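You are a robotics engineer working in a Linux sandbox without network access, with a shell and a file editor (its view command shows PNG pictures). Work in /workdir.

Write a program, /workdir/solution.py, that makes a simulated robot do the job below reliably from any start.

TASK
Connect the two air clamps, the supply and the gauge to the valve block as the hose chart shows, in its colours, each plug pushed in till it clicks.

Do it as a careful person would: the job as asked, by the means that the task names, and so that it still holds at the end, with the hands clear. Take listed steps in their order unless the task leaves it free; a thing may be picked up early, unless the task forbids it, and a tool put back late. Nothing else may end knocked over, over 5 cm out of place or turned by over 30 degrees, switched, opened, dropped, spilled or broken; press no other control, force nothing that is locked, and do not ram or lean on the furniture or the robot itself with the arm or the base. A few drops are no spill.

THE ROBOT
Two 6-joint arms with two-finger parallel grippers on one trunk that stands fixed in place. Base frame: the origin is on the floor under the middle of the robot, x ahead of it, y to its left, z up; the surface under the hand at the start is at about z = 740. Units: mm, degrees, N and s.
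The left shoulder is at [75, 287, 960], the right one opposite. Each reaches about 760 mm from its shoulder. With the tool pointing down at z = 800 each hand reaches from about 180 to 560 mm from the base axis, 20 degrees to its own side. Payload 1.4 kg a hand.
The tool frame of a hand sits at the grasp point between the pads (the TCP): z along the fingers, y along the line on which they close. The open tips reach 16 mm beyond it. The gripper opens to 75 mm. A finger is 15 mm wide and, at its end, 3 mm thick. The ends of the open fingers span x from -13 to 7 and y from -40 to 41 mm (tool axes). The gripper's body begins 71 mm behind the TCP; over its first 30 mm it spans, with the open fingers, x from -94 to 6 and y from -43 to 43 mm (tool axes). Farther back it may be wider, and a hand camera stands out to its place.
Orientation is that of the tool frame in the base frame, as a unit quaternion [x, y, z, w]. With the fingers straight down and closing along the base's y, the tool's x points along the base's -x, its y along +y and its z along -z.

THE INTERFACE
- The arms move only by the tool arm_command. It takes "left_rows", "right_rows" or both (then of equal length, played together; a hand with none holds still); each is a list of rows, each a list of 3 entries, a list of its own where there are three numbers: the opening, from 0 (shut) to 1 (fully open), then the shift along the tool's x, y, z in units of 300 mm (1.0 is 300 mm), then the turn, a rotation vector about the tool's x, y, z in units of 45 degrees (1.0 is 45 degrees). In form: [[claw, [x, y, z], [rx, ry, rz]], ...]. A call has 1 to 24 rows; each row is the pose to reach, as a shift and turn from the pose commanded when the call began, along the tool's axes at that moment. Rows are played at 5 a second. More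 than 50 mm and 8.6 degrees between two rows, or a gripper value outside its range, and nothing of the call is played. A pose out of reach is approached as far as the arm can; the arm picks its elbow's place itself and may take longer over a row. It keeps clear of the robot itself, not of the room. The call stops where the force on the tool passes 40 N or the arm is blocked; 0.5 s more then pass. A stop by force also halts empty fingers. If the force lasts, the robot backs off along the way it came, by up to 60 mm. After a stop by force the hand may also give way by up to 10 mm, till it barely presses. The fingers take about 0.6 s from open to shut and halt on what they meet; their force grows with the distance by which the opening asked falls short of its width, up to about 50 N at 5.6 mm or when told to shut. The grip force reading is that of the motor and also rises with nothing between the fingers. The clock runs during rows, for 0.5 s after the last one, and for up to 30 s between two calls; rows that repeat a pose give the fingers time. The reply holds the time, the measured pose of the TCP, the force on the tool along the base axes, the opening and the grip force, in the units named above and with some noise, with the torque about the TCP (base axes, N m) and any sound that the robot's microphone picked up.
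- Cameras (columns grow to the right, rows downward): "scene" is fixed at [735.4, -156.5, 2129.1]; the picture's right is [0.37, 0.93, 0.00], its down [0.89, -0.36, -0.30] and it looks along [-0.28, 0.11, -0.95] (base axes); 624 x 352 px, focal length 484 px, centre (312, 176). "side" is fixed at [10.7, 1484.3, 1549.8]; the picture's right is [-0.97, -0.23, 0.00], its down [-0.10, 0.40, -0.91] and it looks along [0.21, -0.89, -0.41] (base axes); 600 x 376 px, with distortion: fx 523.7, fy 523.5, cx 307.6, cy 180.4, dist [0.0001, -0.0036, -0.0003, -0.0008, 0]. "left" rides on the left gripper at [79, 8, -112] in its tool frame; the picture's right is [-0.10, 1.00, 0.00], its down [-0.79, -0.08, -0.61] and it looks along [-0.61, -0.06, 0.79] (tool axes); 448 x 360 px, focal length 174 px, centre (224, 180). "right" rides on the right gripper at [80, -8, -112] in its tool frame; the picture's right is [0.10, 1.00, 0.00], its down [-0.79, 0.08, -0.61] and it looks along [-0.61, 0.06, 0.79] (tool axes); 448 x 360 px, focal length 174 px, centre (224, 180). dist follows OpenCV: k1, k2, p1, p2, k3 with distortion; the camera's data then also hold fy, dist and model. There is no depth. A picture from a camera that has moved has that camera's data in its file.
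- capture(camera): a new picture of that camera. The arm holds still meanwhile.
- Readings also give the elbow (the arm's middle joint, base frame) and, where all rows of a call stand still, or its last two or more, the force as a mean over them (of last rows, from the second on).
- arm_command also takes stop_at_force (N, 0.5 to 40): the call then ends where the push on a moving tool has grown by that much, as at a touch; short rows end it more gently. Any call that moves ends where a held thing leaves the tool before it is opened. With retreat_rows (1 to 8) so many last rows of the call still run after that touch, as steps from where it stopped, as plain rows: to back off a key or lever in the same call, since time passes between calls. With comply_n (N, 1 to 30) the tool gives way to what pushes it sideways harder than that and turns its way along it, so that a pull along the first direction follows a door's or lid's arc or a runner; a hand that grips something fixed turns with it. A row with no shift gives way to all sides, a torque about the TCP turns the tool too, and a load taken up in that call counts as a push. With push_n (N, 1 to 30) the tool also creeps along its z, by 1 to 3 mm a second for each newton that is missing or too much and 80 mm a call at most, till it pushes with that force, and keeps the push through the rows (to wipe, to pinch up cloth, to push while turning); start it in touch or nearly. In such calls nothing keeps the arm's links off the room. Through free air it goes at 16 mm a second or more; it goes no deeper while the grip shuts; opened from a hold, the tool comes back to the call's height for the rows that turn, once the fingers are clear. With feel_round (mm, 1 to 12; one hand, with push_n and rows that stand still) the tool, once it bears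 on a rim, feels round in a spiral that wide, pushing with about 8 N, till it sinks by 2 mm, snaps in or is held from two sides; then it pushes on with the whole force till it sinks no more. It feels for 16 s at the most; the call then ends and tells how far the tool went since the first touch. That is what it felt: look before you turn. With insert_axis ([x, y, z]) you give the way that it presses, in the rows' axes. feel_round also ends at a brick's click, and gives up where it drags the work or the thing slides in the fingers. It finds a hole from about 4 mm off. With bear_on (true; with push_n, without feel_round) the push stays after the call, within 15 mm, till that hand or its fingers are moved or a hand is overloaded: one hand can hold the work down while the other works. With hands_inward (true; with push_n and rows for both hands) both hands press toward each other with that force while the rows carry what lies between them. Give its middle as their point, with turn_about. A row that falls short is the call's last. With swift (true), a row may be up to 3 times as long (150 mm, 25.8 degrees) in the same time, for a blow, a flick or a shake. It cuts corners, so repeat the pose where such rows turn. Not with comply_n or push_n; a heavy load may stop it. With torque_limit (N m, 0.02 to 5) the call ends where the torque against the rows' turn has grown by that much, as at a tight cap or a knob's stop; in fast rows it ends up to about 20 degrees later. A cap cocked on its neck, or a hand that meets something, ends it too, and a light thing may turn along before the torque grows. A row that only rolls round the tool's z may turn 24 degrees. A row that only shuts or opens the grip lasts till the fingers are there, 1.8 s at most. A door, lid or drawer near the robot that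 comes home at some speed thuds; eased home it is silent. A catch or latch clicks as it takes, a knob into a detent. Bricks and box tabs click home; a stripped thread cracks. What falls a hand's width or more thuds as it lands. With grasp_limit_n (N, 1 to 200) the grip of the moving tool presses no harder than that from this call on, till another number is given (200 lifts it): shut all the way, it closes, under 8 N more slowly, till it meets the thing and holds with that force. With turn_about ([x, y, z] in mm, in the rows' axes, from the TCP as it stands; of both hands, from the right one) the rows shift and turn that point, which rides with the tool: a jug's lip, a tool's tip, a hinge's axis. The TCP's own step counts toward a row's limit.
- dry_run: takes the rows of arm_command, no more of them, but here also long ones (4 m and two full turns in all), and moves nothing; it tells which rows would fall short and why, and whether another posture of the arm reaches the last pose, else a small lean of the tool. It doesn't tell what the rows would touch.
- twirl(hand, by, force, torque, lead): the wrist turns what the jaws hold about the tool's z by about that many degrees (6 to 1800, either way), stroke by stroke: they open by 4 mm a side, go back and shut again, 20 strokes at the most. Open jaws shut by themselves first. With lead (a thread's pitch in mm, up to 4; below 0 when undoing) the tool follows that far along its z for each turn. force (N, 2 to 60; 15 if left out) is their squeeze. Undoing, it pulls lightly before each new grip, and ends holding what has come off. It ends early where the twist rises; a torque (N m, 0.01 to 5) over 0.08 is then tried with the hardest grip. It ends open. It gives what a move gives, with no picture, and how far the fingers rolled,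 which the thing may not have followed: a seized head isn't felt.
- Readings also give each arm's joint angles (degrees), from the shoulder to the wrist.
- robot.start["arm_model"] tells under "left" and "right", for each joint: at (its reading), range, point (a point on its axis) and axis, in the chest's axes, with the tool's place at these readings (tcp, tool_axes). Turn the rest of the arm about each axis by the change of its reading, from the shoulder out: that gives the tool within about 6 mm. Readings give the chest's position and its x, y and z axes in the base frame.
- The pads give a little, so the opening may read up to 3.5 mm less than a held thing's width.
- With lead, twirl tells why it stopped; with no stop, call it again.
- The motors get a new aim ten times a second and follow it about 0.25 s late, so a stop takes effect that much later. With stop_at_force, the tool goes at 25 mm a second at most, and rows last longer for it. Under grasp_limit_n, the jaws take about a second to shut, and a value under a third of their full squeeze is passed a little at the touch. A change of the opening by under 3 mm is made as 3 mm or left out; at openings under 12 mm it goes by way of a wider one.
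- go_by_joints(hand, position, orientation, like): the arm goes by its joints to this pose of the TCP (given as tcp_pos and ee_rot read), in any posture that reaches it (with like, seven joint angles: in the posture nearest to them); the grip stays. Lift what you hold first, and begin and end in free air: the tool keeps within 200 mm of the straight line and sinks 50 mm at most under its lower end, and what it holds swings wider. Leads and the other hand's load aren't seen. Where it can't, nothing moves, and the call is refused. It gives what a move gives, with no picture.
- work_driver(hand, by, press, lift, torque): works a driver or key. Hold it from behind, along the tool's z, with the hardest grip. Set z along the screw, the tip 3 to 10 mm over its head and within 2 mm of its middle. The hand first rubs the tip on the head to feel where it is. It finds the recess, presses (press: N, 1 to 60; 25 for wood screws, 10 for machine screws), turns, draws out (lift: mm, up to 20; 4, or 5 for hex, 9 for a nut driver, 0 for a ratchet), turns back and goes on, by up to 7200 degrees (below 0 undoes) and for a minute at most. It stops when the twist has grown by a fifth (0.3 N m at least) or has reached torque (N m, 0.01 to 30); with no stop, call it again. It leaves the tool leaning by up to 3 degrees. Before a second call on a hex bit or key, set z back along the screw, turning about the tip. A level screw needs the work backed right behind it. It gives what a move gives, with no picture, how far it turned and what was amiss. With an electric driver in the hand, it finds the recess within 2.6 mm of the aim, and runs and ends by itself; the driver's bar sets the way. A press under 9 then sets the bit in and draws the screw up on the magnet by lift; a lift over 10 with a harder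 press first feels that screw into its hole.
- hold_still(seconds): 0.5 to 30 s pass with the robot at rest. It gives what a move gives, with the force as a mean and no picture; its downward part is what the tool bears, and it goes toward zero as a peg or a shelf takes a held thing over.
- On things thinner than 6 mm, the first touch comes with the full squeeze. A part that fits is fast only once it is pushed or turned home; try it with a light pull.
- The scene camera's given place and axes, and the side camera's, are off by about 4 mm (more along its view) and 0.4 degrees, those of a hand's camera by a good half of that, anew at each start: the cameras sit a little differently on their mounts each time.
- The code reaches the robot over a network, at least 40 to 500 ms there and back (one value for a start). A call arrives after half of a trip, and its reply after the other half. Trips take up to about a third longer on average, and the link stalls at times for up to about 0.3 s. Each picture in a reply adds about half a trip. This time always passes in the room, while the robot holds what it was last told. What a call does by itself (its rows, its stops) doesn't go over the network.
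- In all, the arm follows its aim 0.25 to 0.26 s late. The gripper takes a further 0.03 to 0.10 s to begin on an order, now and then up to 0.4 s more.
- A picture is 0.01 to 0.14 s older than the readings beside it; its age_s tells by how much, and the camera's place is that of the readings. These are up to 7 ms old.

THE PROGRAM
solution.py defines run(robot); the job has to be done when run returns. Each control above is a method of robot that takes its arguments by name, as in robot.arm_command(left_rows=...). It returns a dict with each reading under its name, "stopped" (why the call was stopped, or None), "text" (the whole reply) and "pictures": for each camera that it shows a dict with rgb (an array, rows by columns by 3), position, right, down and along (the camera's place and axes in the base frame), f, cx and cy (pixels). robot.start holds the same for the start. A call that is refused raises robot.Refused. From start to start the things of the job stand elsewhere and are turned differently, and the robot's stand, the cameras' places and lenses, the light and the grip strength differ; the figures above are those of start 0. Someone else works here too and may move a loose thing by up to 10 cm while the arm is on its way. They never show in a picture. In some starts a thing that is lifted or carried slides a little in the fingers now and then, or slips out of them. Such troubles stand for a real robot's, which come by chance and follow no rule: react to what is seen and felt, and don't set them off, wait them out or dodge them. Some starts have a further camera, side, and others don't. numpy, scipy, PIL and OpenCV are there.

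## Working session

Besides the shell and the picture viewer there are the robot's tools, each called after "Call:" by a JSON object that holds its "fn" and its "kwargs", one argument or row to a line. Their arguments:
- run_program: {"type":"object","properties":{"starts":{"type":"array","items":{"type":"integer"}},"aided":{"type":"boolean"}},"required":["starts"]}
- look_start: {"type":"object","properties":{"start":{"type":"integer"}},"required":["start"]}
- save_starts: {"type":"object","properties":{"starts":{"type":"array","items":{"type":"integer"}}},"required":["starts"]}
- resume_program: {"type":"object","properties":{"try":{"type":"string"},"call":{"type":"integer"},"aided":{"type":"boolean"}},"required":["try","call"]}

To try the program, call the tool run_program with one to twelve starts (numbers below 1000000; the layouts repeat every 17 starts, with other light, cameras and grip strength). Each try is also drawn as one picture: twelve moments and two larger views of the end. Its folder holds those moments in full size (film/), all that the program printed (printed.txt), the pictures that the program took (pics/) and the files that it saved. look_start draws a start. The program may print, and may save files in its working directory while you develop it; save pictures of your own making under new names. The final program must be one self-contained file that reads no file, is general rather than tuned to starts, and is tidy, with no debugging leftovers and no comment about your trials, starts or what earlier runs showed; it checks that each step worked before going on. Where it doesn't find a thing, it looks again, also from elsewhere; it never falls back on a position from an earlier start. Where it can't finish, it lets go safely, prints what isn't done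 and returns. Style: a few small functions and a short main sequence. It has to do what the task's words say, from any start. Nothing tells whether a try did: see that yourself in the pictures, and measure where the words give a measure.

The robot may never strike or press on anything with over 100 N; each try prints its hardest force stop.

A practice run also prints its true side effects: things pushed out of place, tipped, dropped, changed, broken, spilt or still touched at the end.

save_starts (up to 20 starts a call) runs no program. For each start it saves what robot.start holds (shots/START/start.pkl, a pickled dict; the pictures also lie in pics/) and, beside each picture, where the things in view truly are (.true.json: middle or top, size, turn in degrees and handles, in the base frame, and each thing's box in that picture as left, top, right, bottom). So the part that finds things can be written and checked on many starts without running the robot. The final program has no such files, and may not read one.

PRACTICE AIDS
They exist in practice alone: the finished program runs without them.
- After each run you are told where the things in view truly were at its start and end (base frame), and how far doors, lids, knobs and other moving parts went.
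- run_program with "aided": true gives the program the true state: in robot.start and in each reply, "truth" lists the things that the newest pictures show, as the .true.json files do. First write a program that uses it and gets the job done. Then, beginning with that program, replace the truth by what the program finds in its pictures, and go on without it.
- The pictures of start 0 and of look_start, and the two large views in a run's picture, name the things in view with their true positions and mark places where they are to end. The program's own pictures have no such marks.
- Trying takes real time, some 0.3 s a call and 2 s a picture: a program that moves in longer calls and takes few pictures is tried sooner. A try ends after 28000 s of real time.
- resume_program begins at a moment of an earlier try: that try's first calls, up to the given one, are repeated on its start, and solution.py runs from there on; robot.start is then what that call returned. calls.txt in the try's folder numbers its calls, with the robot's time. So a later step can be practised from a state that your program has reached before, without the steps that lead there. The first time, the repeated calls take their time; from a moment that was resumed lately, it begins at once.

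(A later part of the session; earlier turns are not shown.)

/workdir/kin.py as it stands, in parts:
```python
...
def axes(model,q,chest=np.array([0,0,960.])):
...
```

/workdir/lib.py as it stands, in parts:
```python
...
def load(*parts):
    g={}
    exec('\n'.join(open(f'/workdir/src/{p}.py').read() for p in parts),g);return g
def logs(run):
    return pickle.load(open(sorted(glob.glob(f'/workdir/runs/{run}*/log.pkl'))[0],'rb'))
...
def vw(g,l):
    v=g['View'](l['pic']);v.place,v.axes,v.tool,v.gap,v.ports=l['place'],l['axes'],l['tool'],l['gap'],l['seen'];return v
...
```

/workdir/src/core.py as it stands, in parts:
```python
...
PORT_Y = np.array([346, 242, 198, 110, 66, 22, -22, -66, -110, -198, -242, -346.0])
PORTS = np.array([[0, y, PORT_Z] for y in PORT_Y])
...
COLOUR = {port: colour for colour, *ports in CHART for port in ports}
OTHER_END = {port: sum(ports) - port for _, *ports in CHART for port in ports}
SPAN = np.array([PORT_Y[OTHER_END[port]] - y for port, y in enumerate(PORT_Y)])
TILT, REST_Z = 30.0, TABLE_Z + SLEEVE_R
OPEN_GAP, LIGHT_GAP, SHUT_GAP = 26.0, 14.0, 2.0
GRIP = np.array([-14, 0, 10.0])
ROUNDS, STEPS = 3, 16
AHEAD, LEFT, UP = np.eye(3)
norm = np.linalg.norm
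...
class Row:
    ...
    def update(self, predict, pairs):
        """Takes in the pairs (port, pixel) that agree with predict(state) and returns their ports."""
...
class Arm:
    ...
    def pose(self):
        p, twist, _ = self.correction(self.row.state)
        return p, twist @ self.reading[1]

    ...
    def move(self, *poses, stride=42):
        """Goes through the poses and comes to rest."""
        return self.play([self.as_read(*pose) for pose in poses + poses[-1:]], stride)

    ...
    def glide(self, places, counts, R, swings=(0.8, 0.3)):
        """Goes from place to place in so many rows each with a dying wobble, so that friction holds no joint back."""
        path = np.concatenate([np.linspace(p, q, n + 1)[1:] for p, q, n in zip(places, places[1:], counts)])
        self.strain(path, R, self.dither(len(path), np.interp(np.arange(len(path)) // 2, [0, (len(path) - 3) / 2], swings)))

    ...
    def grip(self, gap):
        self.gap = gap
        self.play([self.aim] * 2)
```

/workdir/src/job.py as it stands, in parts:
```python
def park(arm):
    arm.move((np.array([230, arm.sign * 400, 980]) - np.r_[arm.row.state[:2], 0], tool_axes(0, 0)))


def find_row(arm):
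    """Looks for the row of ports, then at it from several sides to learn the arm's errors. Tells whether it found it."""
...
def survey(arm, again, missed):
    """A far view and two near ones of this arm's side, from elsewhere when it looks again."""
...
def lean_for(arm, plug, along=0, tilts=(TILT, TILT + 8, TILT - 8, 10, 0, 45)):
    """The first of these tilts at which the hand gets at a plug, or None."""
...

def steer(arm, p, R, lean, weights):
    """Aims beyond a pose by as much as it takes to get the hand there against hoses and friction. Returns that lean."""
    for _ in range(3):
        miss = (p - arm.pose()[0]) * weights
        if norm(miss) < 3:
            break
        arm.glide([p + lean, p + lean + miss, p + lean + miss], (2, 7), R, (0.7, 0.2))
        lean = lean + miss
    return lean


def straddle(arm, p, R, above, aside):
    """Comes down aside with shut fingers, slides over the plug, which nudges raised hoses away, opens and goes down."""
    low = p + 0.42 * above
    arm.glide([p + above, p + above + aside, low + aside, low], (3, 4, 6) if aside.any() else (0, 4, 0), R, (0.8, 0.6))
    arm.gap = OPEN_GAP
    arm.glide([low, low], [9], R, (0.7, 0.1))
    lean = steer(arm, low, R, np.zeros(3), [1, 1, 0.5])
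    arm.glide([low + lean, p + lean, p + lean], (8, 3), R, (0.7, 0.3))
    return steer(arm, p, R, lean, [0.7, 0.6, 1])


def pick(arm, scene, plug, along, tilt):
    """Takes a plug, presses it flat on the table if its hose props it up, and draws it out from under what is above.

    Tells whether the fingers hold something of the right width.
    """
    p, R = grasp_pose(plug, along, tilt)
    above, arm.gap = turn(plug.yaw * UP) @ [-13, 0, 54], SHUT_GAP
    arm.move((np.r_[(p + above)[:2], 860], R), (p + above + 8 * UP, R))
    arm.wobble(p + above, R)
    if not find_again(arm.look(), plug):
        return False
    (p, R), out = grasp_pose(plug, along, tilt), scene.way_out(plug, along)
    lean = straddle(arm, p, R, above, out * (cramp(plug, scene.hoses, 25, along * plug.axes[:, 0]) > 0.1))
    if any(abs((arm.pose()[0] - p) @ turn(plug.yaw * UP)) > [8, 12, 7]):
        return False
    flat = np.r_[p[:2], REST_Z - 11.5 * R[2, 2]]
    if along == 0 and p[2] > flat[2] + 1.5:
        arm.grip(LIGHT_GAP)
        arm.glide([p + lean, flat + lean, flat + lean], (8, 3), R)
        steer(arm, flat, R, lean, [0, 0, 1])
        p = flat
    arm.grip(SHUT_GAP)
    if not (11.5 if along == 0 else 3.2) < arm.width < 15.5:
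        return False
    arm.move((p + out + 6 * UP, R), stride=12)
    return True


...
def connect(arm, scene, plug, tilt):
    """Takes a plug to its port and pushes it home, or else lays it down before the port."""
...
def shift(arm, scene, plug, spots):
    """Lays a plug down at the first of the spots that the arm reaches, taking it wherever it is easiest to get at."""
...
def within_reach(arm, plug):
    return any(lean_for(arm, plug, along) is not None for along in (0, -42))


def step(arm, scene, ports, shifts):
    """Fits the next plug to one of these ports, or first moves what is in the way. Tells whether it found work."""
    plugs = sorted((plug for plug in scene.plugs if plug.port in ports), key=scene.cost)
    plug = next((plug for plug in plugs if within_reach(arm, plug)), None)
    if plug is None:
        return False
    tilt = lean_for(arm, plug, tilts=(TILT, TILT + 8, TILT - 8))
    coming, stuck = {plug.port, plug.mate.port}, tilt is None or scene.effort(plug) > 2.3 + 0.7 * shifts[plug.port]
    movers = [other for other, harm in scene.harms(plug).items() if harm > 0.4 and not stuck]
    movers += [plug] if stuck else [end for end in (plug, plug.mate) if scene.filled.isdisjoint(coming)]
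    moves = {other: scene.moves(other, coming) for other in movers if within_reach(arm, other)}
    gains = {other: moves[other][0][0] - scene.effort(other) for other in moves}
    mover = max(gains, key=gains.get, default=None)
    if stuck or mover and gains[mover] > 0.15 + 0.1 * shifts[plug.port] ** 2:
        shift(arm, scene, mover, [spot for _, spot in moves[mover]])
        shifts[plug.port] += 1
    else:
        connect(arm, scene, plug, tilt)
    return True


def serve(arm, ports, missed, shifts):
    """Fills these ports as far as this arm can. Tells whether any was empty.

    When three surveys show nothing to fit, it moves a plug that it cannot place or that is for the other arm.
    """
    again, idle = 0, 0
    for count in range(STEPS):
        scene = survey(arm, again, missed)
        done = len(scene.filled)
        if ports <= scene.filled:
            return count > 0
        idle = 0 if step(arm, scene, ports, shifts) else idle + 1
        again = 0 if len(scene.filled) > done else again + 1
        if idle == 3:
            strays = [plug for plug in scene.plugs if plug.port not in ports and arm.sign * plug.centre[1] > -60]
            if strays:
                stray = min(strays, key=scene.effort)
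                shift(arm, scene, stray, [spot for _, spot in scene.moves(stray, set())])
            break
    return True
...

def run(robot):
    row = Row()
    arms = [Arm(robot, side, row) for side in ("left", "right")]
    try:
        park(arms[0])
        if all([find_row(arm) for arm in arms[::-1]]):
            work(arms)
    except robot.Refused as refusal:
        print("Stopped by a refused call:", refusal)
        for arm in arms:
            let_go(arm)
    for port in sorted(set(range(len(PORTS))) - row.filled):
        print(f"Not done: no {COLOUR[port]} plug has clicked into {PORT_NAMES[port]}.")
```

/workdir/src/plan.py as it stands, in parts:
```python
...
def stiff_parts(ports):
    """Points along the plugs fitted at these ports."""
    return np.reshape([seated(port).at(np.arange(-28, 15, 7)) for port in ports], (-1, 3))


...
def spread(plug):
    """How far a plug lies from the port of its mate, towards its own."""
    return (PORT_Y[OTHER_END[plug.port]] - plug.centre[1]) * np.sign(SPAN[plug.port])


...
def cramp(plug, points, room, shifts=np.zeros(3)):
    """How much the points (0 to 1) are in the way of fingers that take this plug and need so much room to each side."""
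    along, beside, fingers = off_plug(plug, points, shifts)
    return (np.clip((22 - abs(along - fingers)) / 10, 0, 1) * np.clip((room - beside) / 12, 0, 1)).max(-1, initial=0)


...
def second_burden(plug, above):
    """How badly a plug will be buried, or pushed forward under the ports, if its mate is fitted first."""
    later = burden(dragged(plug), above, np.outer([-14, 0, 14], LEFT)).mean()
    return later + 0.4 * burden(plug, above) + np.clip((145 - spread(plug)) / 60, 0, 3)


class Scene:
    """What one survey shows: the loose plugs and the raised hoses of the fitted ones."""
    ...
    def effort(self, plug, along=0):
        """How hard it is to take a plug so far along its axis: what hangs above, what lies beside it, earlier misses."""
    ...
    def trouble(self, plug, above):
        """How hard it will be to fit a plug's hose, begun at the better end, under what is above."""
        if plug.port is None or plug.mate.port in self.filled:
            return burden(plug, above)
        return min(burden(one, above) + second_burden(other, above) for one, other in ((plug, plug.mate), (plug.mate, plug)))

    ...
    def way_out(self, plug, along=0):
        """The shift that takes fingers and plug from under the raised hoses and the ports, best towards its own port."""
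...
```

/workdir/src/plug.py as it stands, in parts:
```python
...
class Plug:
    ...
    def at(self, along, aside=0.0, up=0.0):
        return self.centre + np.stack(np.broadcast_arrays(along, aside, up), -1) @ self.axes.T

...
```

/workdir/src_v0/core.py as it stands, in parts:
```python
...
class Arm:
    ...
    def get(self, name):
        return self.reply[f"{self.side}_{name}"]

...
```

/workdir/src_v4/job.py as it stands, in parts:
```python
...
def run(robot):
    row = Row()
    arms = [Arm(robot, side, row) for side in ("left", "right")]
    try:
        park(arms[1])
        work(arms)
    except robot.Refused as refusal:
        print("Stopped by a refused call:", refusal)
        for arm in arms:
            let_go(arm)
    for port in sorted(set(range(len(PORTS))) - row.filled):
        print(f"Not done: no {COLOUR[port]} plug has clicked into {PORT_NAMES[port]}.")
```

View /workdir/v.png

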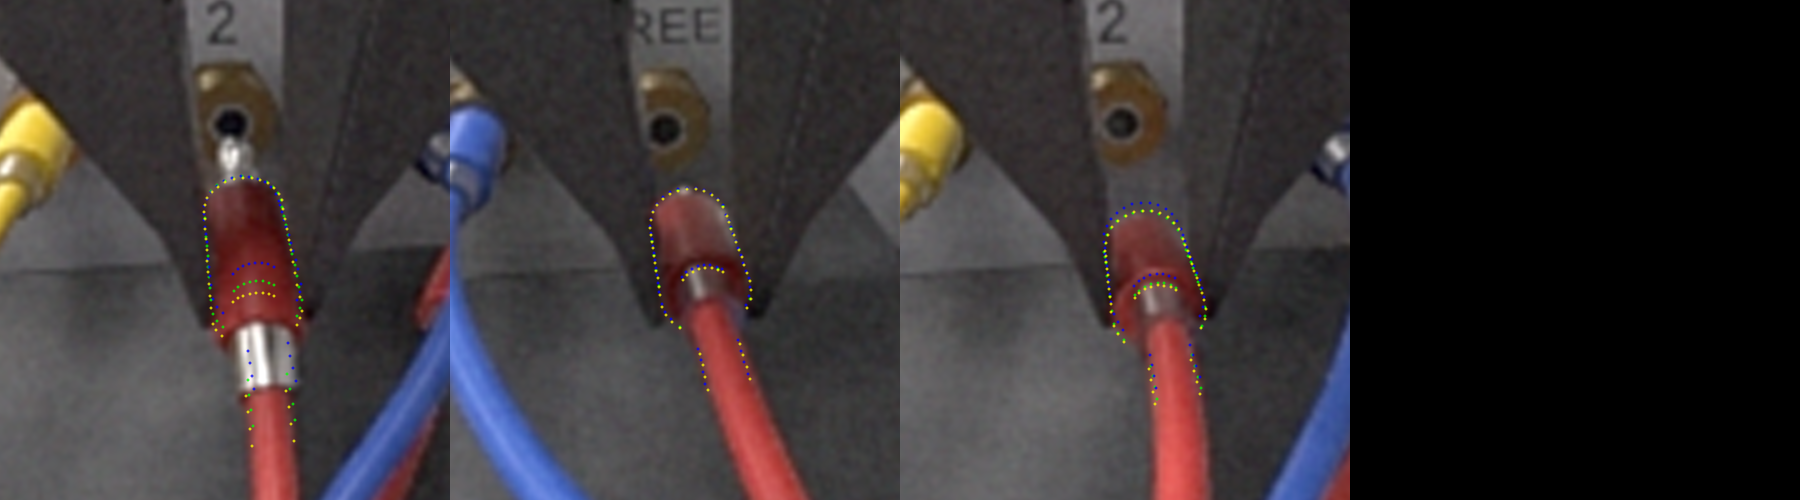

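```bash
cd /workdir && python3 - <<'E'
s=open('src/core.py').read()
s=s.replace("SPAN = np.array([PORT_Y[OTHER_END[port]] - y for port, y in enumerate(PORT_Y)])\n",
"SPAN = np.array([PORT_Y[OTHER_END[port]] - y for port, y in enumerate(PORT_Y)])\nORDER = [10, 1, 5, 2, 4, 0, 3, 6, 7, 9, 8, 11]\n")
open('src/core.py','w').write(s)
E
sed -n '/^def stiff_parts/,$p' src/plan.py
```

```text
def stiff_parts(ports):
    """Points along the plugs fitted at these ports."""
    return np.reshape([seated(port).at(np.arange(-28, 15, 7)) for port in ports], (-1, 3))


def hanging(port):
    """Where the first half of a hose will hang that is fitted at this port and at its other end."""
    across, angles = SPAN[port] / 2, np.linspace(0, np.pi / 2, 30)
    deep = np.sqrt(2 * (HOSE_LENGTH / np.pi) ** 2 - across ** 2)
    return seated(port).at(-FERRULE - deep * np.sin(angles), across * (1 - np.cos(angles)), -12 * angles ** 2)


def laid(plug, x, y, mate_y):
    """The plug at this place on the table, turned outwards the more the wider its hose is spread."""
    yaw = np.sign(y - mate_y) * np.clip(abs(y - mate_y) / 2 - 55, 0, 50)
    return replace(plug, centre=np.array([x, y, REST_Z]), axes=turn(yaw * UP))


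def spread(plug):
    """How far a plug lies from the port of its mate, towards its own."""
    return (PORT_Y[OTHER_END[plug.port]] - plug.centre[1]) * np.sign(SPAN[plug.port])


def dragged(plug):
    """Roughly where a plug will lie once its mate is fitted: a narrow hose springs open, a wide one is drawn along."""
    apart, mate_y = np.interp(spread(plug), [100, 115, 160, 245, 280], [105, 155, 160, 240, 190]), PORT_Y[OTHER_END[plug.port]]
    x = max(plug.centre[0], np.interp(apart, [100, 155], [-35, -125]))
    return laid(plug, x, mate_y - np.sign(SPAN[plug.port]) * apart, mate_y)


def off_plug(plug, points, shifts):
    """The points' places along and beside a plug that is shifted so, and where its slanting fingers pass their heights."""
    local = (points - plug.centre - shifts[..., None, :]) @ turn(plug.yaw * UP)
    return local[..., 0], abs(local[..., 1]), -8 - np.tan(np.radians(TILT)) * (points[:, 2] - plug.centre[2])


def cramp(plug, points, room, shifts=np.zeros(3)):
    """How much the points (0 to 1) are in the way of fingers that take this plug and need so much room to each side."""
    along, beside, fingers = off_plug(plug, points, shifts)
    return (np.clip((22 - abs(along - fingers)) / 10, 0, 1) * np.clip((room - beside) / 12, 0, 1)).max(-1, initial=0)


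def burden(plug, above, shifts=np.zeros(3)):
    """How badly a plug is buried under what is above: points of fitted plugs, and points of raised hoses."""
    return cramp(plug, above[0], 44, shifts) + cramp(plug, above[1], 32, shifts)


def second_burden(plug, above):
    """How badly a plug will be buried, or pushed forward under the ports, if its mate is fitted first."""
    later = burden(dragged(plug), above, np.outer([-14, 0, 14], LEFT)).mean()
    return later + 0.4 * burden(plug, above) + np.clip((145 - spread(plug)) / 60, 0, 3)


class Scene:
    """What one survey shows: the loose plugs and the raised hoses of the fitted ones."""

    def __init__(self, views, filled, missed):
        self.views, self.filled, self.missed = views, filled, missed
        colours = sorted(set(COLOUR.values()))
        self.covers = [np.max([cover(view, colour) for colour in colours], axis=0) for view in views]
        self.plugs = [plug for colour in colours for plug in assign_ports(views, colour, filled)]
        halves = [trace_half(views[0], cover(views[0], COLOUR[port]), seated(port), beam=100)[0][0] for port in filled]
        self.hoses = np.concatenate([stiff_parts(filled), *halves])

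    def above(self, ports=()):
        """The fitted plugs and the raised hoses once these ports are filled as well."""
        return stiff_parts(self.filled.union(ports)), np.concatenate([self.hoses, *map(hanging, ports)])

    def effort(self, plug, along=0):
        """How hard it is to take a plug so far along its axis: what hangs above, what lies beside it, earlier misses."""
        feet = plug.at(*grid(np.arange(-14, 7, 3) + along, [-16, -14, -12, 12, 14, 16], [-3]).T)
        slants = [abs((view.place - plug.centre) @ plug.axes[:, 1]) / (view.place[2] - TABLE_Z)
                  + norm(view.place - plug.centre) / 500 - 3 * in_sight(view, feet).mean() for view in self.views]
        k = np.argmin(slants)
        beside = np.mean(sample(self.covers[k], self.views[k].project(feet)) > 0.5)
        misses = sum(norm(spot - plug.at(along)) < 12 for spot in self.missed)
        return burden(plug, self.above(), along * plug.axes[:, 0]) + beside + 0.7 * misses

    def trouble(self, plug, above):
        """How hard it will be to fit a plug's hose, begun at the better end, under what is above."""
        if plug.port is None or plug.mate.port in self.filled:
            return burden(plug, above)
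        return min(burden(one, above) + second_burden(other, above) for one, other in ((plug, plug.mate), (plug.mate, plug)))

    def harms(self, plug):
        """For each other loose plug, by how much fitting this one and its mate adds to its trouble."""
        now, then = self.above(), self.above({plug.port, plug.mate.port} - self.filled)
        return {other: self.trouble(other, then) - self.trouble(other, now)
                for other in self.plugs if other not in (plug, plug.mate)}

    def cost(self, plug):
        """A begun hose comes first, then a wide one, by the end that leaves the other within reach."""
        if plug.mate.port in self.filled:
            return self.effort(plug) - 9
        return (self.effort(plug) + second_burden(plug.mate, self.above()) + 0.15 * sum(self.harms(plug).values())
                - abs(SPAN[plug.port]) / 60)

    def way_out(self, plug, along=0):
        """The shift that takes fingers and plug from under the raised hoses and the ports, best towards its own port."""
        shifts = grid(np.arange(-75, 46, 5), np.arange(-48, 49, 3), [0])
        ahead, beside, fingers = off_plug(plug, self.hoses, shifts)
        fingers = fingers + along
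        room = np.minimum(np.hypot(np.maximum(abs(ahead - fingers) - 9, 0), np.maximum(beside - 5, 0)) - 17,
                          np.hypot(ahead - np.clip(ahead, fingers, NOSE), beside) - 16).min(1, initial=0)
        homeward = 0 if plug.port is None else np.sign(PORT_Y[plug.port] - plug.centre[1])
        return shifts[np.argmin(norm(shifts, axis=1) - 0.3 * homeward * shifts[:, 1] - 4 * room
                                + 4 * np.maximum(plug.at(NOSE)[0] + shifts[:, 0] + 30, 0))]

    def moves(self, plug, coming):
        """Places to lay a plug down before the coming ports are filled, each with what that gains, the best first."""
        own, start = 0 if plug.port is None else SPAN[plug.port], plug.centre[1]
        wider = {port for port, span in enumerate(SPAN) if abs(span) > abs(own) and PORT_Y[port] * start > 0}
        above = self.above((wider | coming) - self.filled - {plug.port, plug.mate and plug.mate.port})
        others = np.reshape([other.at(np.arange(-25, 30, 10)) for other in self.plugs if other is not plug], (-1, 3))
        trouble, moves = self.trouble(plug, above), []
        for x, y in grid([-110, -80], start + np.r_[-150:-23:6, 24:151:6]):
            spot = laid(plug, x, y, plug.mate.centre[1] if own else y)
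            along, beside, _ = off_plug(spot, others, np.zeros(3))
            cost = (self.trouble(spot, above) + cramp(spot, self.hoses, 36) + abs(y - start) / 600 + (x < -100) / 10
                    + 2 * (np.clip((34 - beside) / 10, 0, 1) * (abs(along) < 38)).max(initial=0)
                    + 0.45 * sum(min(y, start) < PORT_Y[port] < max(y, start) for port in self.filled))
            if own:
                apart = (plug.mate.centre[1] - y) * np.sign(own)
                cost += abs(apart - np.clip(apart, 150 if plug.mate.port in self.filled else 60, 215)) / 30
                cost += max(-np.sign(PORT_Y[plug.port]) * y, 0) / 150
            moves.append((trouble - cost, spot))
        return sorted(moves, key=lambda move: -move[0])
```

```bash
cd /workdir && python3 - <<'E'
s=open('src/core.py').read()
s=s.replace("ORDER = [10, 1, 5, 2, 4, 0, 3, 6, 7, 9, 8, 11]\n","STAGES = [{10}, {1, 5}, {2, 4}, {0, 3}, {6}, {7, 9}, {8, 11}]\nSTAGE = {port: k for k, ports in enumerate(STAGES) for port in ports}\n")
open('src/core.py','w').write(s)
s=open('src/plan.py').read()
a=s.index("def burden(");b=s.index("def second_burden")
s=s[:a]+'''def trapped(plug, port):
    """Whether a plug lies within the loop of the hose at that port, and would have to wind round it to get out."""
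    here, home = (np.array([plug.centre[1], PORT_Y[plug.port]]) - PORT_Y[port]) / SPAN[port]
    return 0 < here < 1 and not 0 < home < 1


def burden(plug, above, shifts=np.zeros(3)):
    """How badly a plug is buried under what is above: points of fitted plugs, points of raised hoses, new loops."""
    stiff, hoses, loops = above
    caught = plug.port is not None and any(trapped(plug, port) for port in loops)
    return cramp(plug, stiff, 44, shifts) + cramp(plug, hoses, 32, shifts) + 1.5 * caught


'''+s[b:]
a=s.index("    def above(");b=s.index("    def effort(")
s=s[:a]+'''    def above(self, ports=frozenset()):
        """The fitted plugs, the raised hoses and the new loops once these ports are filled as well."""
        filled = self.filled | ports
        return (stiff_parts(filled), np.concatenate([self.hoses, *map(hanging, ports)]),
                [port for port in ports if OTHER_END[port] in filled])

'''+s[b:]
s=s.replace('''        return burden(plug, self.above(), along * plug.axes[:, 0]) + beside + 0.7 * misses
''','''        pinned = (norm(self.hoses - plug.at(along - 8), axis=1) < 18).any()
        return burden(plug, self.above(), along * plug.axes[:, 0]) + beside + 1.5 * pinned + 0.7 * misses
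''')
a=s.index("        return min(burden(one, above)");b=s.index("    def way_out(")
s=s[:a]+'''        return min(burden(one, above) + second_burden(other, above) for one, other in ((plug, plug.mate), (plug.mate, plug))
                   if STAGE[one.port] <= STAGE[other.port])

    def harm(self, plug, coming):
        """By how much filling these ports adds to a plug's trouble."""
        return self.trouble(plug, self.above(coming)) - self.trouble(plug, self.above())

    def cost(self, plug):
        """How hard it is to fit this plug next, and its mate afterwards."""
        return self.effort(plug) + (0 if plug.mate.port in self.filled else second_burden(plug.mate, self.above()))

'''+s[b:]
s=s.replace('''        wider = {port for port, span in enumerate(SPAN) if abs(span) > abs(own) and PORT_Y[port] * start > 0}
        above = self.above((wider | coming) - self.filled - {plug.port, plug.mate and plug.mate.port})
''','''        sooner = coming.union(*STAGES[:STAGE.get(plug.port, 0)])
        above = self.above(sooner - self.filled - {plug.port, OTHER_END.get(plug.port)})
''')
open('src/plan.py','w').write(s)

s=open('src/job.py').read()
a=s.index("def steer(");b=s.index("def straddle(")
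s=s[:a]+'''def steer(arm, p, R, lean, weights):
    """Aims beyond a pose to get the hand there against hoses and friction, as long as that helps. Returns that lean."""
    worst = 20
    for _ in range(3):
        miss = (p - arm.pose()[0]) * weights
        if not 3 < norm(miss) < worst or norm(lean + miss) > 24:
            break
        arm.glide([p + lean, p + lean + miss, p + lean + miss], (2, 7), R, (0.7, 0.2))
        lean, worst = lean + miss, 0.85 * norm(miss)
    return lean


'''+s[b:]
s=s.replace('''    arm.grip(SHUT_GAP)
    if not (11.5 if along == 0 else 3.2) < arm.width < 15.5:
        return False
    arm.move((p + out + 6 * UP, R), stride=12)
    return True
''','''    arm.grip(SHUT_GAP)
    thinnest = 11.5 if along == 0 else 3.2
    return thinnest < arm.width < 15.5 and arm.move((p + out + 6 * UP, R), stride=12) and arm.width > thinnest
''')
a=s.index("def step(");b=s.index("def run(")
s=s[:a]+'''def step(arm, scene, ports, shifts):
    """Fits a plug to one of these ports, or first moves what would make trouble. Tells whether it found work."""
    plugs = sorted((plug for plug in scene.plugs if plug.port in ports), key=scene.cost)
    plug = next((plug for plug in plugs if within_reach(arm, plug)), None)
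    if plug is None:
        return False
    tilt, ends = lean_for(arm, plug, tilts=(TILT, TILT + 8, TILT - 8)), (plug, plug.mate)
    coming = ports & {plug.port, plug.mate.port}
    stuck = tilt is None or scene.effort(plug) > 2.3 + 0.7 * shifts[plug.port]
    movers = [plug] if stuck else [other for other in scene.plugs if (
        plug.mate.port not in scene.filled if other in ends else scene.harm(other, coming) > 0.4)]
    moves = {other: scene.moves(other, coming) for other in movers if within_reach(arm, other)}
    gains = {other: moves[other][0][0] - scene.effort(other) for other in moves}
    mover = max(gains, key=gains.get, default=None)
    if stuck or mover and gains[mover] > 0.15 + 0.1 * shifts[plug.port] ** 2:
        shift(arm, scene, mover, [spot for _, spot in moves[mover]])
        shifts[plug.port] += 1
    else:
        connect(arm, scene, plug, tilt)
    return True


def untangle(arm, scene, ports):
    """Draws the outermost plug whose hose could not be followed farther out. Tells whether there is one."""
    strays = [plug for plug in scene.plugs if plug.port is None and plug.colour in map(COLOUR.get, ports)]
    for plug in sorted(strays, key=lambda plug: scene.effort(plug) - arm.sign * plug.centre[1] / 50):
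        if within_reach(arm, plug):
            spots = [spot for _, spot in scene.moves(plug, set()) if arm.sign * (spot.centre - plug.centre)[1] > 50]
            shift(arm, scene, plug, spots)
            return True
    return False


def serve(arm, ports, missed, shifts):
    """Fills these ports stage by stage as far as this arm can. Tells whether any was empty."""
    again, idle = 0, 0
    for count in range(STEPS):
        scene = survey(arm, again, missed)
        empty = ports - scene.filled
        if not empty or idle > 3:
            return count > 0
        due = empty if idle > 2 else empty & STAGES[min(map(STAGE.get, empty))]
        idle = 0 if step(arm, scene, due, shifts) or idle == 2 and untangle(arm, scene, due) else idle + 1
        again = again + 1 if empty.isdisjoint(scene.filled) else 0
    return True


def work(left, right):
    """Each arm fills its half of the row, then both help where they reach, till a last look finds all ports filled."""
    row, missed, shifts = left.row, [], np.zeros(len(PORTS))
    serve(right, STAGES[0], missed, shifts)
    park(right)
    for k, arm in enumerate([left, right] * ROUNDS):
        mine = (arm.sign * PORT_Y > 0) | (k > 1) & (arm.sign * (PORT_Y + row.state[1]) > -80)
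        busy = serve(arm, set(np.nonzero(mine)[0].tolist()), missed, shifts)
        park(arm)
        if not busy and len(row.filled) == len(PORTS):
            return


'''+s[b:]
s=s.replace('''        park(arms[0])
        if all([find_row(arm) for arm in arms[::-1]]):
            work(arms)
''','''        park(arms[1])
        if all([find_row(arm) for arm in arms]):
            work(*arms)
''')
open('src/job.py','w').write(s)
E
cat > t13.py <<'E'
from lib import *
import time
g=load('core','plug','plan');globals().update({k:g[k] for k in g if not k.startswith('__')})
L=logs(sys.argv[1])
ks=list(map(int,sys.argv[2:])) or [i for i in range(len(L)-2) if all(l.get('tag')=='survey' for l in L[i:i+3]) and L[i]['tool'][0][2]>920]
for k in ks:
    V=[vw(g,l) for l in L[k:k+3]];fill=set(L[k+2]['filled']);sg=1 if L[k]['side']=='left' else -1
    sc=Scene(V,fill,[]);print('--',k,sorted(fill),' '.join(f'{p.colour[0]}({p.centre[0]:.0f},{p.centre[1]:.0f},{p.yaw:.0f})>{p.port}'+(f':{sc.cost(p):.1f}' if p.port is not None and sg*PORT_Y[p.port]>0 else '') for p in sorted(sc.plugs,key=lambda p:-p.centre[1]) if sg*p.centre[1]>-150))
    empty={p for p in range(12) if sg*PORT_Y[p]>0}-fill
    if not empty: continue
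    due=empty&STAGES[min(map(STAGE.get,empty))]
    mine=[p for p in sc.plugs if p.port in due]
    if not mine: continue
    plug=min(mine,key=sc.cost);coming={plug.port,plug.mate.port}&due;H={o:sc.harm(o,coming) for o in sc.plugs if o not in(plug,plug.mate)}
    movers=[o for o,h in H.items() if h>.4]+[e for e in (plug,plug.mate) if plug.mate.port not in fill]
    print('     next',plug.port,f'e{sc.effort(plug):.2f} out',sc.way_out(plug)[:2],' | '.join(f'{o.colour[0]}{o.centre[1]:.0f} h{H.get(o,0):.1f} g{(m:=sc.moves(o,coming)[0])[0]-sc.effort(o):.2f}>({m[1].centre[0]:.0f},{m[1].centre[1]:.0f},{m[1].yaw:.0f})' for o in movers))
E
python3 t13.py 051 9 62 87 103; python3 t13.py 049 8 47 82; python3 t13.py 047 4;python3 t13.py 044 4 61; grep -n "def run" -A16 src/job.py
```

```text
-- 9 [] y(-10,412,-36)>0:2.2 y(-67,333,-36)>3:0.0 b(-96,277,-13)>1:1.4 b(-118,183,-13)>5:0.0 r(-96,33,-16)>2:0.0 r(-63,-9,13)>6 r(-118,-71,-21)>4:3.1 r(-35,-106,13)>10 b(-130,-143,-5)>7
     next 5 e0.00 out [0 0] r-71 h1.2 g-0.55>(-80,-47,0) | r33 h1.2 g0.90>(-80,93,27) | y412 h0.5 g0.46>(-80,436,0) | y333 h0.5 g-0.23>(-80,357,0) | b183 h0.0 g-0.04>(-80,159,-4) | b277 h0.0 g-0.04>(-80,253,0)
-- 62 [0, 1, 2, 3, 4, 5] r(-167,94,-44)>None b(-125,76,-29)>None r(-47,15,-36)>6:3.0 r(-96,-57,-33)>10:0.4 b(-129,-139,-4)>7:0.0 b(-148,-230,-3)>9:1.4 w(-30,-245,-19)>8:0.0 w(-59,-337,-18)>11:0.7
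     next 10 e0.00 out [0 0] b-139 h1.4 g0.55>(-80,-163,0) | b-230 h1.4 g0.57>(-110,-296,-23) | w-245 h1.4 g1.39>(-80,-269,0) | w-337 h1.4 g-0.04>(-80,-361,-3) | r-57 h0.0 g-0.04>(-80,-81,0) | r15 h0.0 g-1.21>(-80,-9,0)
-- 87 [0, 1, 2, 3, 4, 5, 8, 10, 11] r(-140,94,81)>6:2.6 r(-143,63,-98)>None b(-73,-174,-8)>7:0.9 b(-73,-268,-6)>9:2.8
     next 6 e2.64 out [20  3] 
-- 103 [0, 1, 2, 3, 4, 5, 6, 7, 8, 10, 11] b(-6,-208,32)>9:2.4
     next 9 e2.40 out [-50  21] 
-- 8 [] y(-136,300,7)>0:0.0 y(-125,204,7)>3:0.0 b(-48,173,-3)>1:0.0 r(-119,113,9)>2:0.0 b(-50,77,-2)>5:0.0 r(-135,52,10)>6 r(-108,15,6)>4:1.6 r(-120,-42,6)>10
     next 5 e0.00 out [-10  -3] r52 h0.8 g-1.60>(-110,16,0) | r-42 h0.8 g-0.18>(-80,-66,-4) | r15 h1.1 g-0.53>(-80,-9,-6) | r113 h1.1 g0.25>(-80,137,6) | y204 h1.0 g0.53>(-110,246,0) | y300 h1.0 g-0.04>(-80,324,5) | b77 h0.0 g-2.04>(-80,53,-5) | b173 h0.0 g-0.13>(-80,251,32)
-- 47 [0, 1, 2, 3, 4, 5] r(-129,111,13)>6:3.8 r(-164,93,-11)>None w(-294,28,90)>None r(-118,-39,-6)>10:0.4 b(-57,-149,-12)>7:0.0 w(-60,-198,-9)>8:0.0 b(-66,-230,-5)>9:1.6 w(-82,-292,-12)>11:0.0
     next 10 e0.00 out [0 0] b-230 h1.2 g0.90>(-110,-326,-33) | b-149 h1.2 g-0.04>(-80,-125,0) | r-39 h0.0 g-0.04>(-80,-63,-32) | r111 h0.0 g-2.80>(-80,177,50)
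-- 82 [0, 1, 2, 3, 4, 5, 6, 7, 8, 10, 11] b(-90,-226,-32)>9:1.1
     next 9 e1.07 out [10 21] 
-- 4 [] y(-102,411,36)>0:2.3 y(-49,336,38)>3:0.0 b(-107,252,-22)>1:1.1 b(-139,161,-21)>5:0.0 r(-127,13,7)>2:0.0 r(-38,-31,2)>6 r(-111,-68,9)>4:3.3 r(-36,-128,2)>10
     next 5 e0.00 out [0 0] b161 h0.0 g-0.04>(-80,137,-2) | b252 h0.0 g-0.04>(-80,228,0)
-- 4 [] y(-139,406,33)>0:2.3 y(-106,337,41)>3:0.0 b(-77,252,-4)>1:1.1 b(-77,161,-2)>5:0.0 r(-118,120,4)>2:0.0 r(-111,26,5)>4:2.0 b(-148,4,36)>7 r(-35,1,-7)>6 r(-39,-96,-7)>10
     next 5 e0.00 out [0 0] r-96 h0.5 g-0.16>(-80,-120,-5) | r120 h1.0 g0.03>(-80,96,0) | r1 h0.5 g0.41>(-80,-23,0) | r26 h1.0 g0.13>(-110,-28,-19) | b161 h0.0 g-0.04>(-80,185,0) | b252 h0.0 g-0.04>(-80,228,0)
-- 61 [0, 1, 2, 4, 5] r(-67,-6,-6)>6:1.4 b(-177,-9,40)>7:1.1 r(-58,-85,0)>10:0.0 b(-90,-155,11)>9:0.0 w(-49,-229,-12)>8:0.0 w(-78,-321,-12)>11:0.5
     next 10 e0.00 out [0 0] w-229 h1.0 g0.86>(-110,-253,0) | w-321 h1.0 g-0.04>(-80,-345,-3) | r-85 h0.0 g-0.04>(-80,-109,0) | r-6 h0.0 g-0.22>(-80,-30,0)
329:def run(robot):
330-    row = Row()
331-    arms = [Arm(robot, side, row) for side in ("left", "right")]
332-    try:
333-        park(arms[1])
334-        if all([find_row(arm) for arm in arms]):
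335-            work(*arms)
336-    except robot.Refused as refusal:
337-        print("Stopped by a refused call:", refusal)
338-        for arm in arms:
339-            let_go(arm)
340-    for port in sorted(set(range(len(PORTS))) - row.filled):
341-        print(f"Not done: no {COLOUR[port]} plug has clicked into {PORT_NAMES[port]}.")
```

```bash
cd /workdir && python3 - <<'E'
s=open('src/plan.py').read()
s=s.replace('''    apart, mate_y = np.interp(spread(plug), [100, 115, 160, 245, 280], [105, 155, 160, 240, 190]), PORT_Y[OTHER_END[plug.port]]
    x = max(plug.centre[0], np.interp(apart, [100, 155], [-35, -125]))
''','''    spreads, x, mate_y = [100, 115, 160, 245, 280], max(plug.centre[0], -125), PORT_Y[OTHER_END[plug.port]]
    x = np.interp(spread(plug), spreads, [-35, x, x, x, -100])
    apart = np.interp(spread(plug), spreads, [105, 155, 160, 240, 190])
''')
open('src/plan.py','w').write(s)
s=open('src/job.py').read()
s=s.replace("gains[mover] > 0.15 + 0.1","gains[mover] > 0.35 + 0.1")
open('src/job.py','w').write(s)
E
./mk.sh core plug plan job dbg && python3 -c "import solution" && python3 t13.py 051 9
```

```text
-- 9 [] y(-10,412,-36)>0:2.2 y(-67,333,-36)>3:0.0 b(-96,277,-13)>1:1.4 b(-118,183,-13)>5:0.0 r(-96,33,-16)>2:0.0 r(-63,-9,13)>6 r(-118,-71,-21)>4:3.1 r(-35,-106,13)>10 b(-130,-143,-5)>7
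     next 5 e0.00 out [0 0] r-71 h1.4 g-0.32>(-80,-47,0) | r33 h1.4 g0.90>(-80,93,27) | b183 h0.0 g-0.04>(-80,159,-4) | b277 h0.0 g-0.04>(-80,253,0)
```

Call:
{"fn": "run_program", "kwargs": {
  "starts": [4],
  "aided": true
}}

```text
start 4: the program ran to its end; ended at 965 s after 557 calls; force stops 0; side effects: none; picture: runs/052_start4/film.png
truly, at the start (base frame, mm): yellow clamp hose middle [406.0, 337.0, 744.0]; yellow hose plug middle [526.0, 309.0, 747.0], turned -126.0 degrees; yellow hose plug middle [469.0, 232.0, 747.0], turned -126.0 degrees; blue clamp hose middle [321.0, 155.0, 744.0]; blue hose plug middle [442.0, 176.0, 747.0], turned -103.0 degrees; blue hose plug middle [419.0, 82.0, 747.0], turned -103.0 degrees; red clamp hose middle [322.0, -84.0, 744.0]; red hose plug middle [441.0, -66.0, 747.0], turned -106.0 degrees; red hose plug middle [419.0, -169.0, 747.0], turned -111.0 degrees; red clamp hose middle [376.0, -179.0, 746.0]; red hose plug middle [473.0, -107.0, 747.0], turned -78.0 degrees; red hose plug middle [501.0, -205.0, 747.0], turned -81.0 degrees; blue clamp hose middle [287.0, -275.0, 745.0]; blue hose plug middle [409.0, -240.0, 747.0], turned -94.0 degrees; blue hose plug middle [391.0, -330.0, 748.0], turned -94.0 degrees; white clamp hose middle [385.0, -355.0, 744.0]
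truly, at the end (base frame, mm): yellow clamp hose middle [424.0, 127.0, 774.0]; yellow hose plug middle [524.0, 244.0, 785.0], turned -89.0 degrees; yellow hose plug middle [524.0, 10.0, 785.0], turned -91.0 degrees; blue clamp hose middle [426.0, 36.0, 771.0]; blue hose plug middle [524.0, 141.0, 785.0], turned -88.0 degrees; blue hose plug middle [524.0, -78.0, 784.0], turned -91.0 degrees; red clamp hose middle [414.0, 32.0, 768.0]; red hose plug middle [524.0, 98.0, 785.0], turned -89.0 degrees; red hose plug middle [524.0, -34.0, 785.0], turned -90.0 degrees; red clamp hose middle [423.0, -233.0, 768.0]; red hose plug middle [524.0, -123.0, 785.0], turned -88.0 degrees; red hose plug middle [524.0, -342.0, 785.0], turned -91.0 degrees; blue clamp hose middle [414.0, -231.0, 766.0]; blue hose plug middle [524.0, -166.0, 785.0], turned -90.0 degrees; blue hose plug middle [524.0, -298.0, 785.0], turned -90.0 degrees; white clamp hose middle [425.0, -328.0, 774.0]
.9] [ 0.4 -0.6 -0.1]
[487]    ! ['row 11 (right hand): the arm was blocked']
[487]    push 35 [ 15.5   0.1   5.8] [ 0.4 -1.6 -0.4]
[489]    wob 19 [ 2.9 -0.9 -0.3] F [-0.5 -0.5  0.5]
[491]    ! ['heard: snap', 'row 12 (right hand): the arm was blocked']
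[491]    push 35 [15.0  0.0 -0.5] [ 0.6 -1.8  0.0]
[491]  insert 8 True
      links white ['P8', -291, -282] [  5.5  10.8  40.0]
[499] SURVEY right pic 90 [0, 1, 2, 3, 4, 5, 6, 7, 8, 9, 10] t863
        white [-112 -282] y-45 d-2 s0.32 -> None e0.00 
        white [-102 -292] y-44 d1 s0.92 -> 11 e0.00 c0.00
[502] SHIFT white [-112 -282] y-45 d-2 s0.32 to [ -80 -372] 0
[506]    wob 19 [ 4.3 -0.9  1.5] F [ 0.9  0.5 -0.5]
[507]    again white [-107 -287] y-45 d-0 s0.32 pic 93
[508]    wob 4 [-0.4  0.1  7.0] F [-0.7  1.2  0.6]
[509]    wob 9 [-1.7  0.7 -0.9] F [ 0.8  0.2 -0.2]
[510]    wob 11 [-2.1  1.7  0.9] F [ 1.1  0.5 -0.1]
[512]   pick (0, 30.0) True [-119.0 -276.8  758.7] [  0.0   0.5 -44.8] w13.5 t883
[513]   carry [ -93.8 -372.4  753.5] 782 err [-5.0  2.8  7.1] w 12.9
[521] SURVEY right pic 94 [0, 1, 2, 3, 4, 5, 6, 7, 8, 9, 10] t896
        white [ -96 -301] y-47 d-0 s0.95 -> 11 e0.00 c0.00
[523] CONNECT white [ -96 -301] y-47 d-0 s0.95 -> 11 tilt 30
[525]    wob 19 [ 0.2  0.7 -0.1] F [-0.8  0.5 -0.7]
[526]    again white [ -97 -301] y-47 d-0 s0.95 pic 97
[527]    wob 4 [-1.2  0.1  6.8] F [-0.6  1.6  1.9]
[528]    wob 9 [-3.5  0.3 -1.6] F [-0.5  0.3 -0.4]
[529]    wob 9 [-1.7 -0.2 -0.5] F [-0.2 -0.6 -1.1]
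[530]    wob 11 [-2.3 -0.3  0.6] F [-0.4 -0.6  0.7]
[530]    aside [ 0  0  0] lean [ 3.5 -0.3  0.8]
[532]   pick (0, 30.0) True [-105.6 -291.4  759.3] [  0.0   0.1 -46.7] w13.5 t918
[533]   carry [ -77.0 -349.0  792.3] 792 err [-4.4  0.7  5.7] w 13.5
[534]    wob 19 [-1.2  0.7 -0.1] F [ 0.8  0.6  0.1]
[536]   held [ 12.8  -0.2 -10.6] [-0.0  0.6 -1.7] w 13.5 ports [11] pic 98
[539]    touch [ 1.3 -0.4 -2.0] [-0.1 -1.5  2.0] prev [-0.1  0.8  0.2] [-1.4  0.3 -1.4]
[540]    push 13 [ 8.7 -1.9  0.9] [-0.5 -1.4  0.3]
[541]    ! ['heard: snap', 'row 12 (right hand): the arm was blocked']
[541]    push 35 [ 17.8   0.6   4.4] [-0.9 -2.5  0.8]
[541]  insert 11 True
[549] SURVEY right pic 99 [0, 1, 2, 3, 4, 5, 6, 7, 8, 9, 10, 11] t950
[555]    ! ['left hand out of reach, approached as far as the arm can: row 6 (row 6: joint 4 at its end (1 is at the shoulder); short by 18.0 m']
[556] SURVEY left pic 102 [0, 1, 2, 3, 4, 5, 6, 7, 8, 9, 10, 11] t961
FILLED [0, 1, 2, 3, 4, 5, 6, 7, 8, 9, 10, 11] cpu 50 wall 18:26:25
```

```bash
cd /workdir && python3 sm.py 052 | cut -c1-260
```

```text
[27] R p9 t36 S white [-30 -245] y-19 d-1 s0.96 to [-80 -269] 0 pick+ 
[54] R p13 t70 C red [-36 -105] y10 d1 s0.85 -> 10 tilt 30 pick+ h t(-0.8,0.4,-2.1) 13N:5.9 *35N:14.2 OK
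[86] R p18 t124 OOR 
[93] L p21 t135 S red [-96 33] y-16 d-0 s0.94 to [-80 93] 33 a(0,0) pick+ OOR 
[120] L p25 t174 C blue [-118 183] y-13 d-0 s0.92 -> 5 tilt 30 pick+ h t(2.7,0.0,-0.5) 13N:9.3 *35N:18.3 OKOOR 
[151] L p30 t227 C blue [-99 207] y46 d1 s0.93 -> 1 tilt 30 a(0,0) pick+ h t(2.4,0.2,-0.7) 13N:9.2 *35N:17.8 OKOOR 
[179] L p35 t280 C red [-89 81] y6 d0 s0.87 -> 2 tilt 30 a(0,0) pick+ h t(5.9,-0.3,-0.0) 13N:11.8 *35N:21.6 OKOOR 
[209] L p40 t333 C red [-128 -89] y-72 d1 s0.64 -> 4 tilt 30 a(0,0) pick+ h0 NOOOR 
[234] L p45 t381 C red [-91 46] y-33 d4 s0.60 -> 4 tilt 30 a(5,15) pick+ h0 NO
[273] L p50 t436 C red [-76 61] y-31 d8 s0.85 -> 4 tilt 30 LANE(5,12) a(0,21) pick+ h h t(4.8,-0.9,0.3) 13N:10.5 *35N:19.3 OKOOR 
[309] L p56 t508 C yellow [-68 332] y-36 d0 s0.90 -> 3 tilt 30 pick+ h t(3.6,-0.1,0.3) 13N:9.4 *35N:19.4 OKOOR 
[338] L p61 t562 C yellow [-81 278] y37 d1 s0.91 -> 0 tilt 30 a(0,0) pick+ h t(2.5,0.0,-1.1) 13N:9.5 *35N:17.7 OKOOR 
[366] L p66 t614 
[373] R p69 t626 C red [-57 -81] y27 d2 s0.84 -> 6 tilt 30 pick+ h t(4.5,0.8,0.1) 13N:9.5 *35N:19.1 OK
[400] R p74 t675 C blue [-137 -159] y-12 d1 s0.86 -> 7 tilt 30 a(15,6) pick+ h t(5.6,0.3,-0.9) 13N:11.0 *35N:19.9 OK
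[430] R p79 t729 C blue [-195 -285] y-80 d4 s0.78 -> 9 tilt 30 pick+ h t(3.2,-1.7,-4.8) 13N:3.3 -1N:-25.2 h t(4.4,1.3,-0.1) 13N:10.4 *35N:19.1 OK
[465] R p85 t800 C white [-78 -273] y-17 d0 s0.96 -> 8 tilt 30 a(0,0) pick+ h t(3.1,0.4,0.1) 13N:9.8 35N:15.5 *35N:15.0 OK
[499] R p90 t863 S white [-112 -282] y-45 d-2 s0.32 to [-80 -372] 0 pick+ 
[521] R p94 t896 C white [-96 -301] y-47 d-0 s0.95 -> 11 tilt 30 a(0,0) pick+ h t(1.3,-0.4,-2.0) 13N:8.7 *35N:17.8 OK
[549] R p99 t950 OOR 
[556] L p102 t961 
FILLED [0, 1, 2, 3, 4, 5, 6, 7, 8, 9, 10, 11] cpu 50 wall 18:26:25
```

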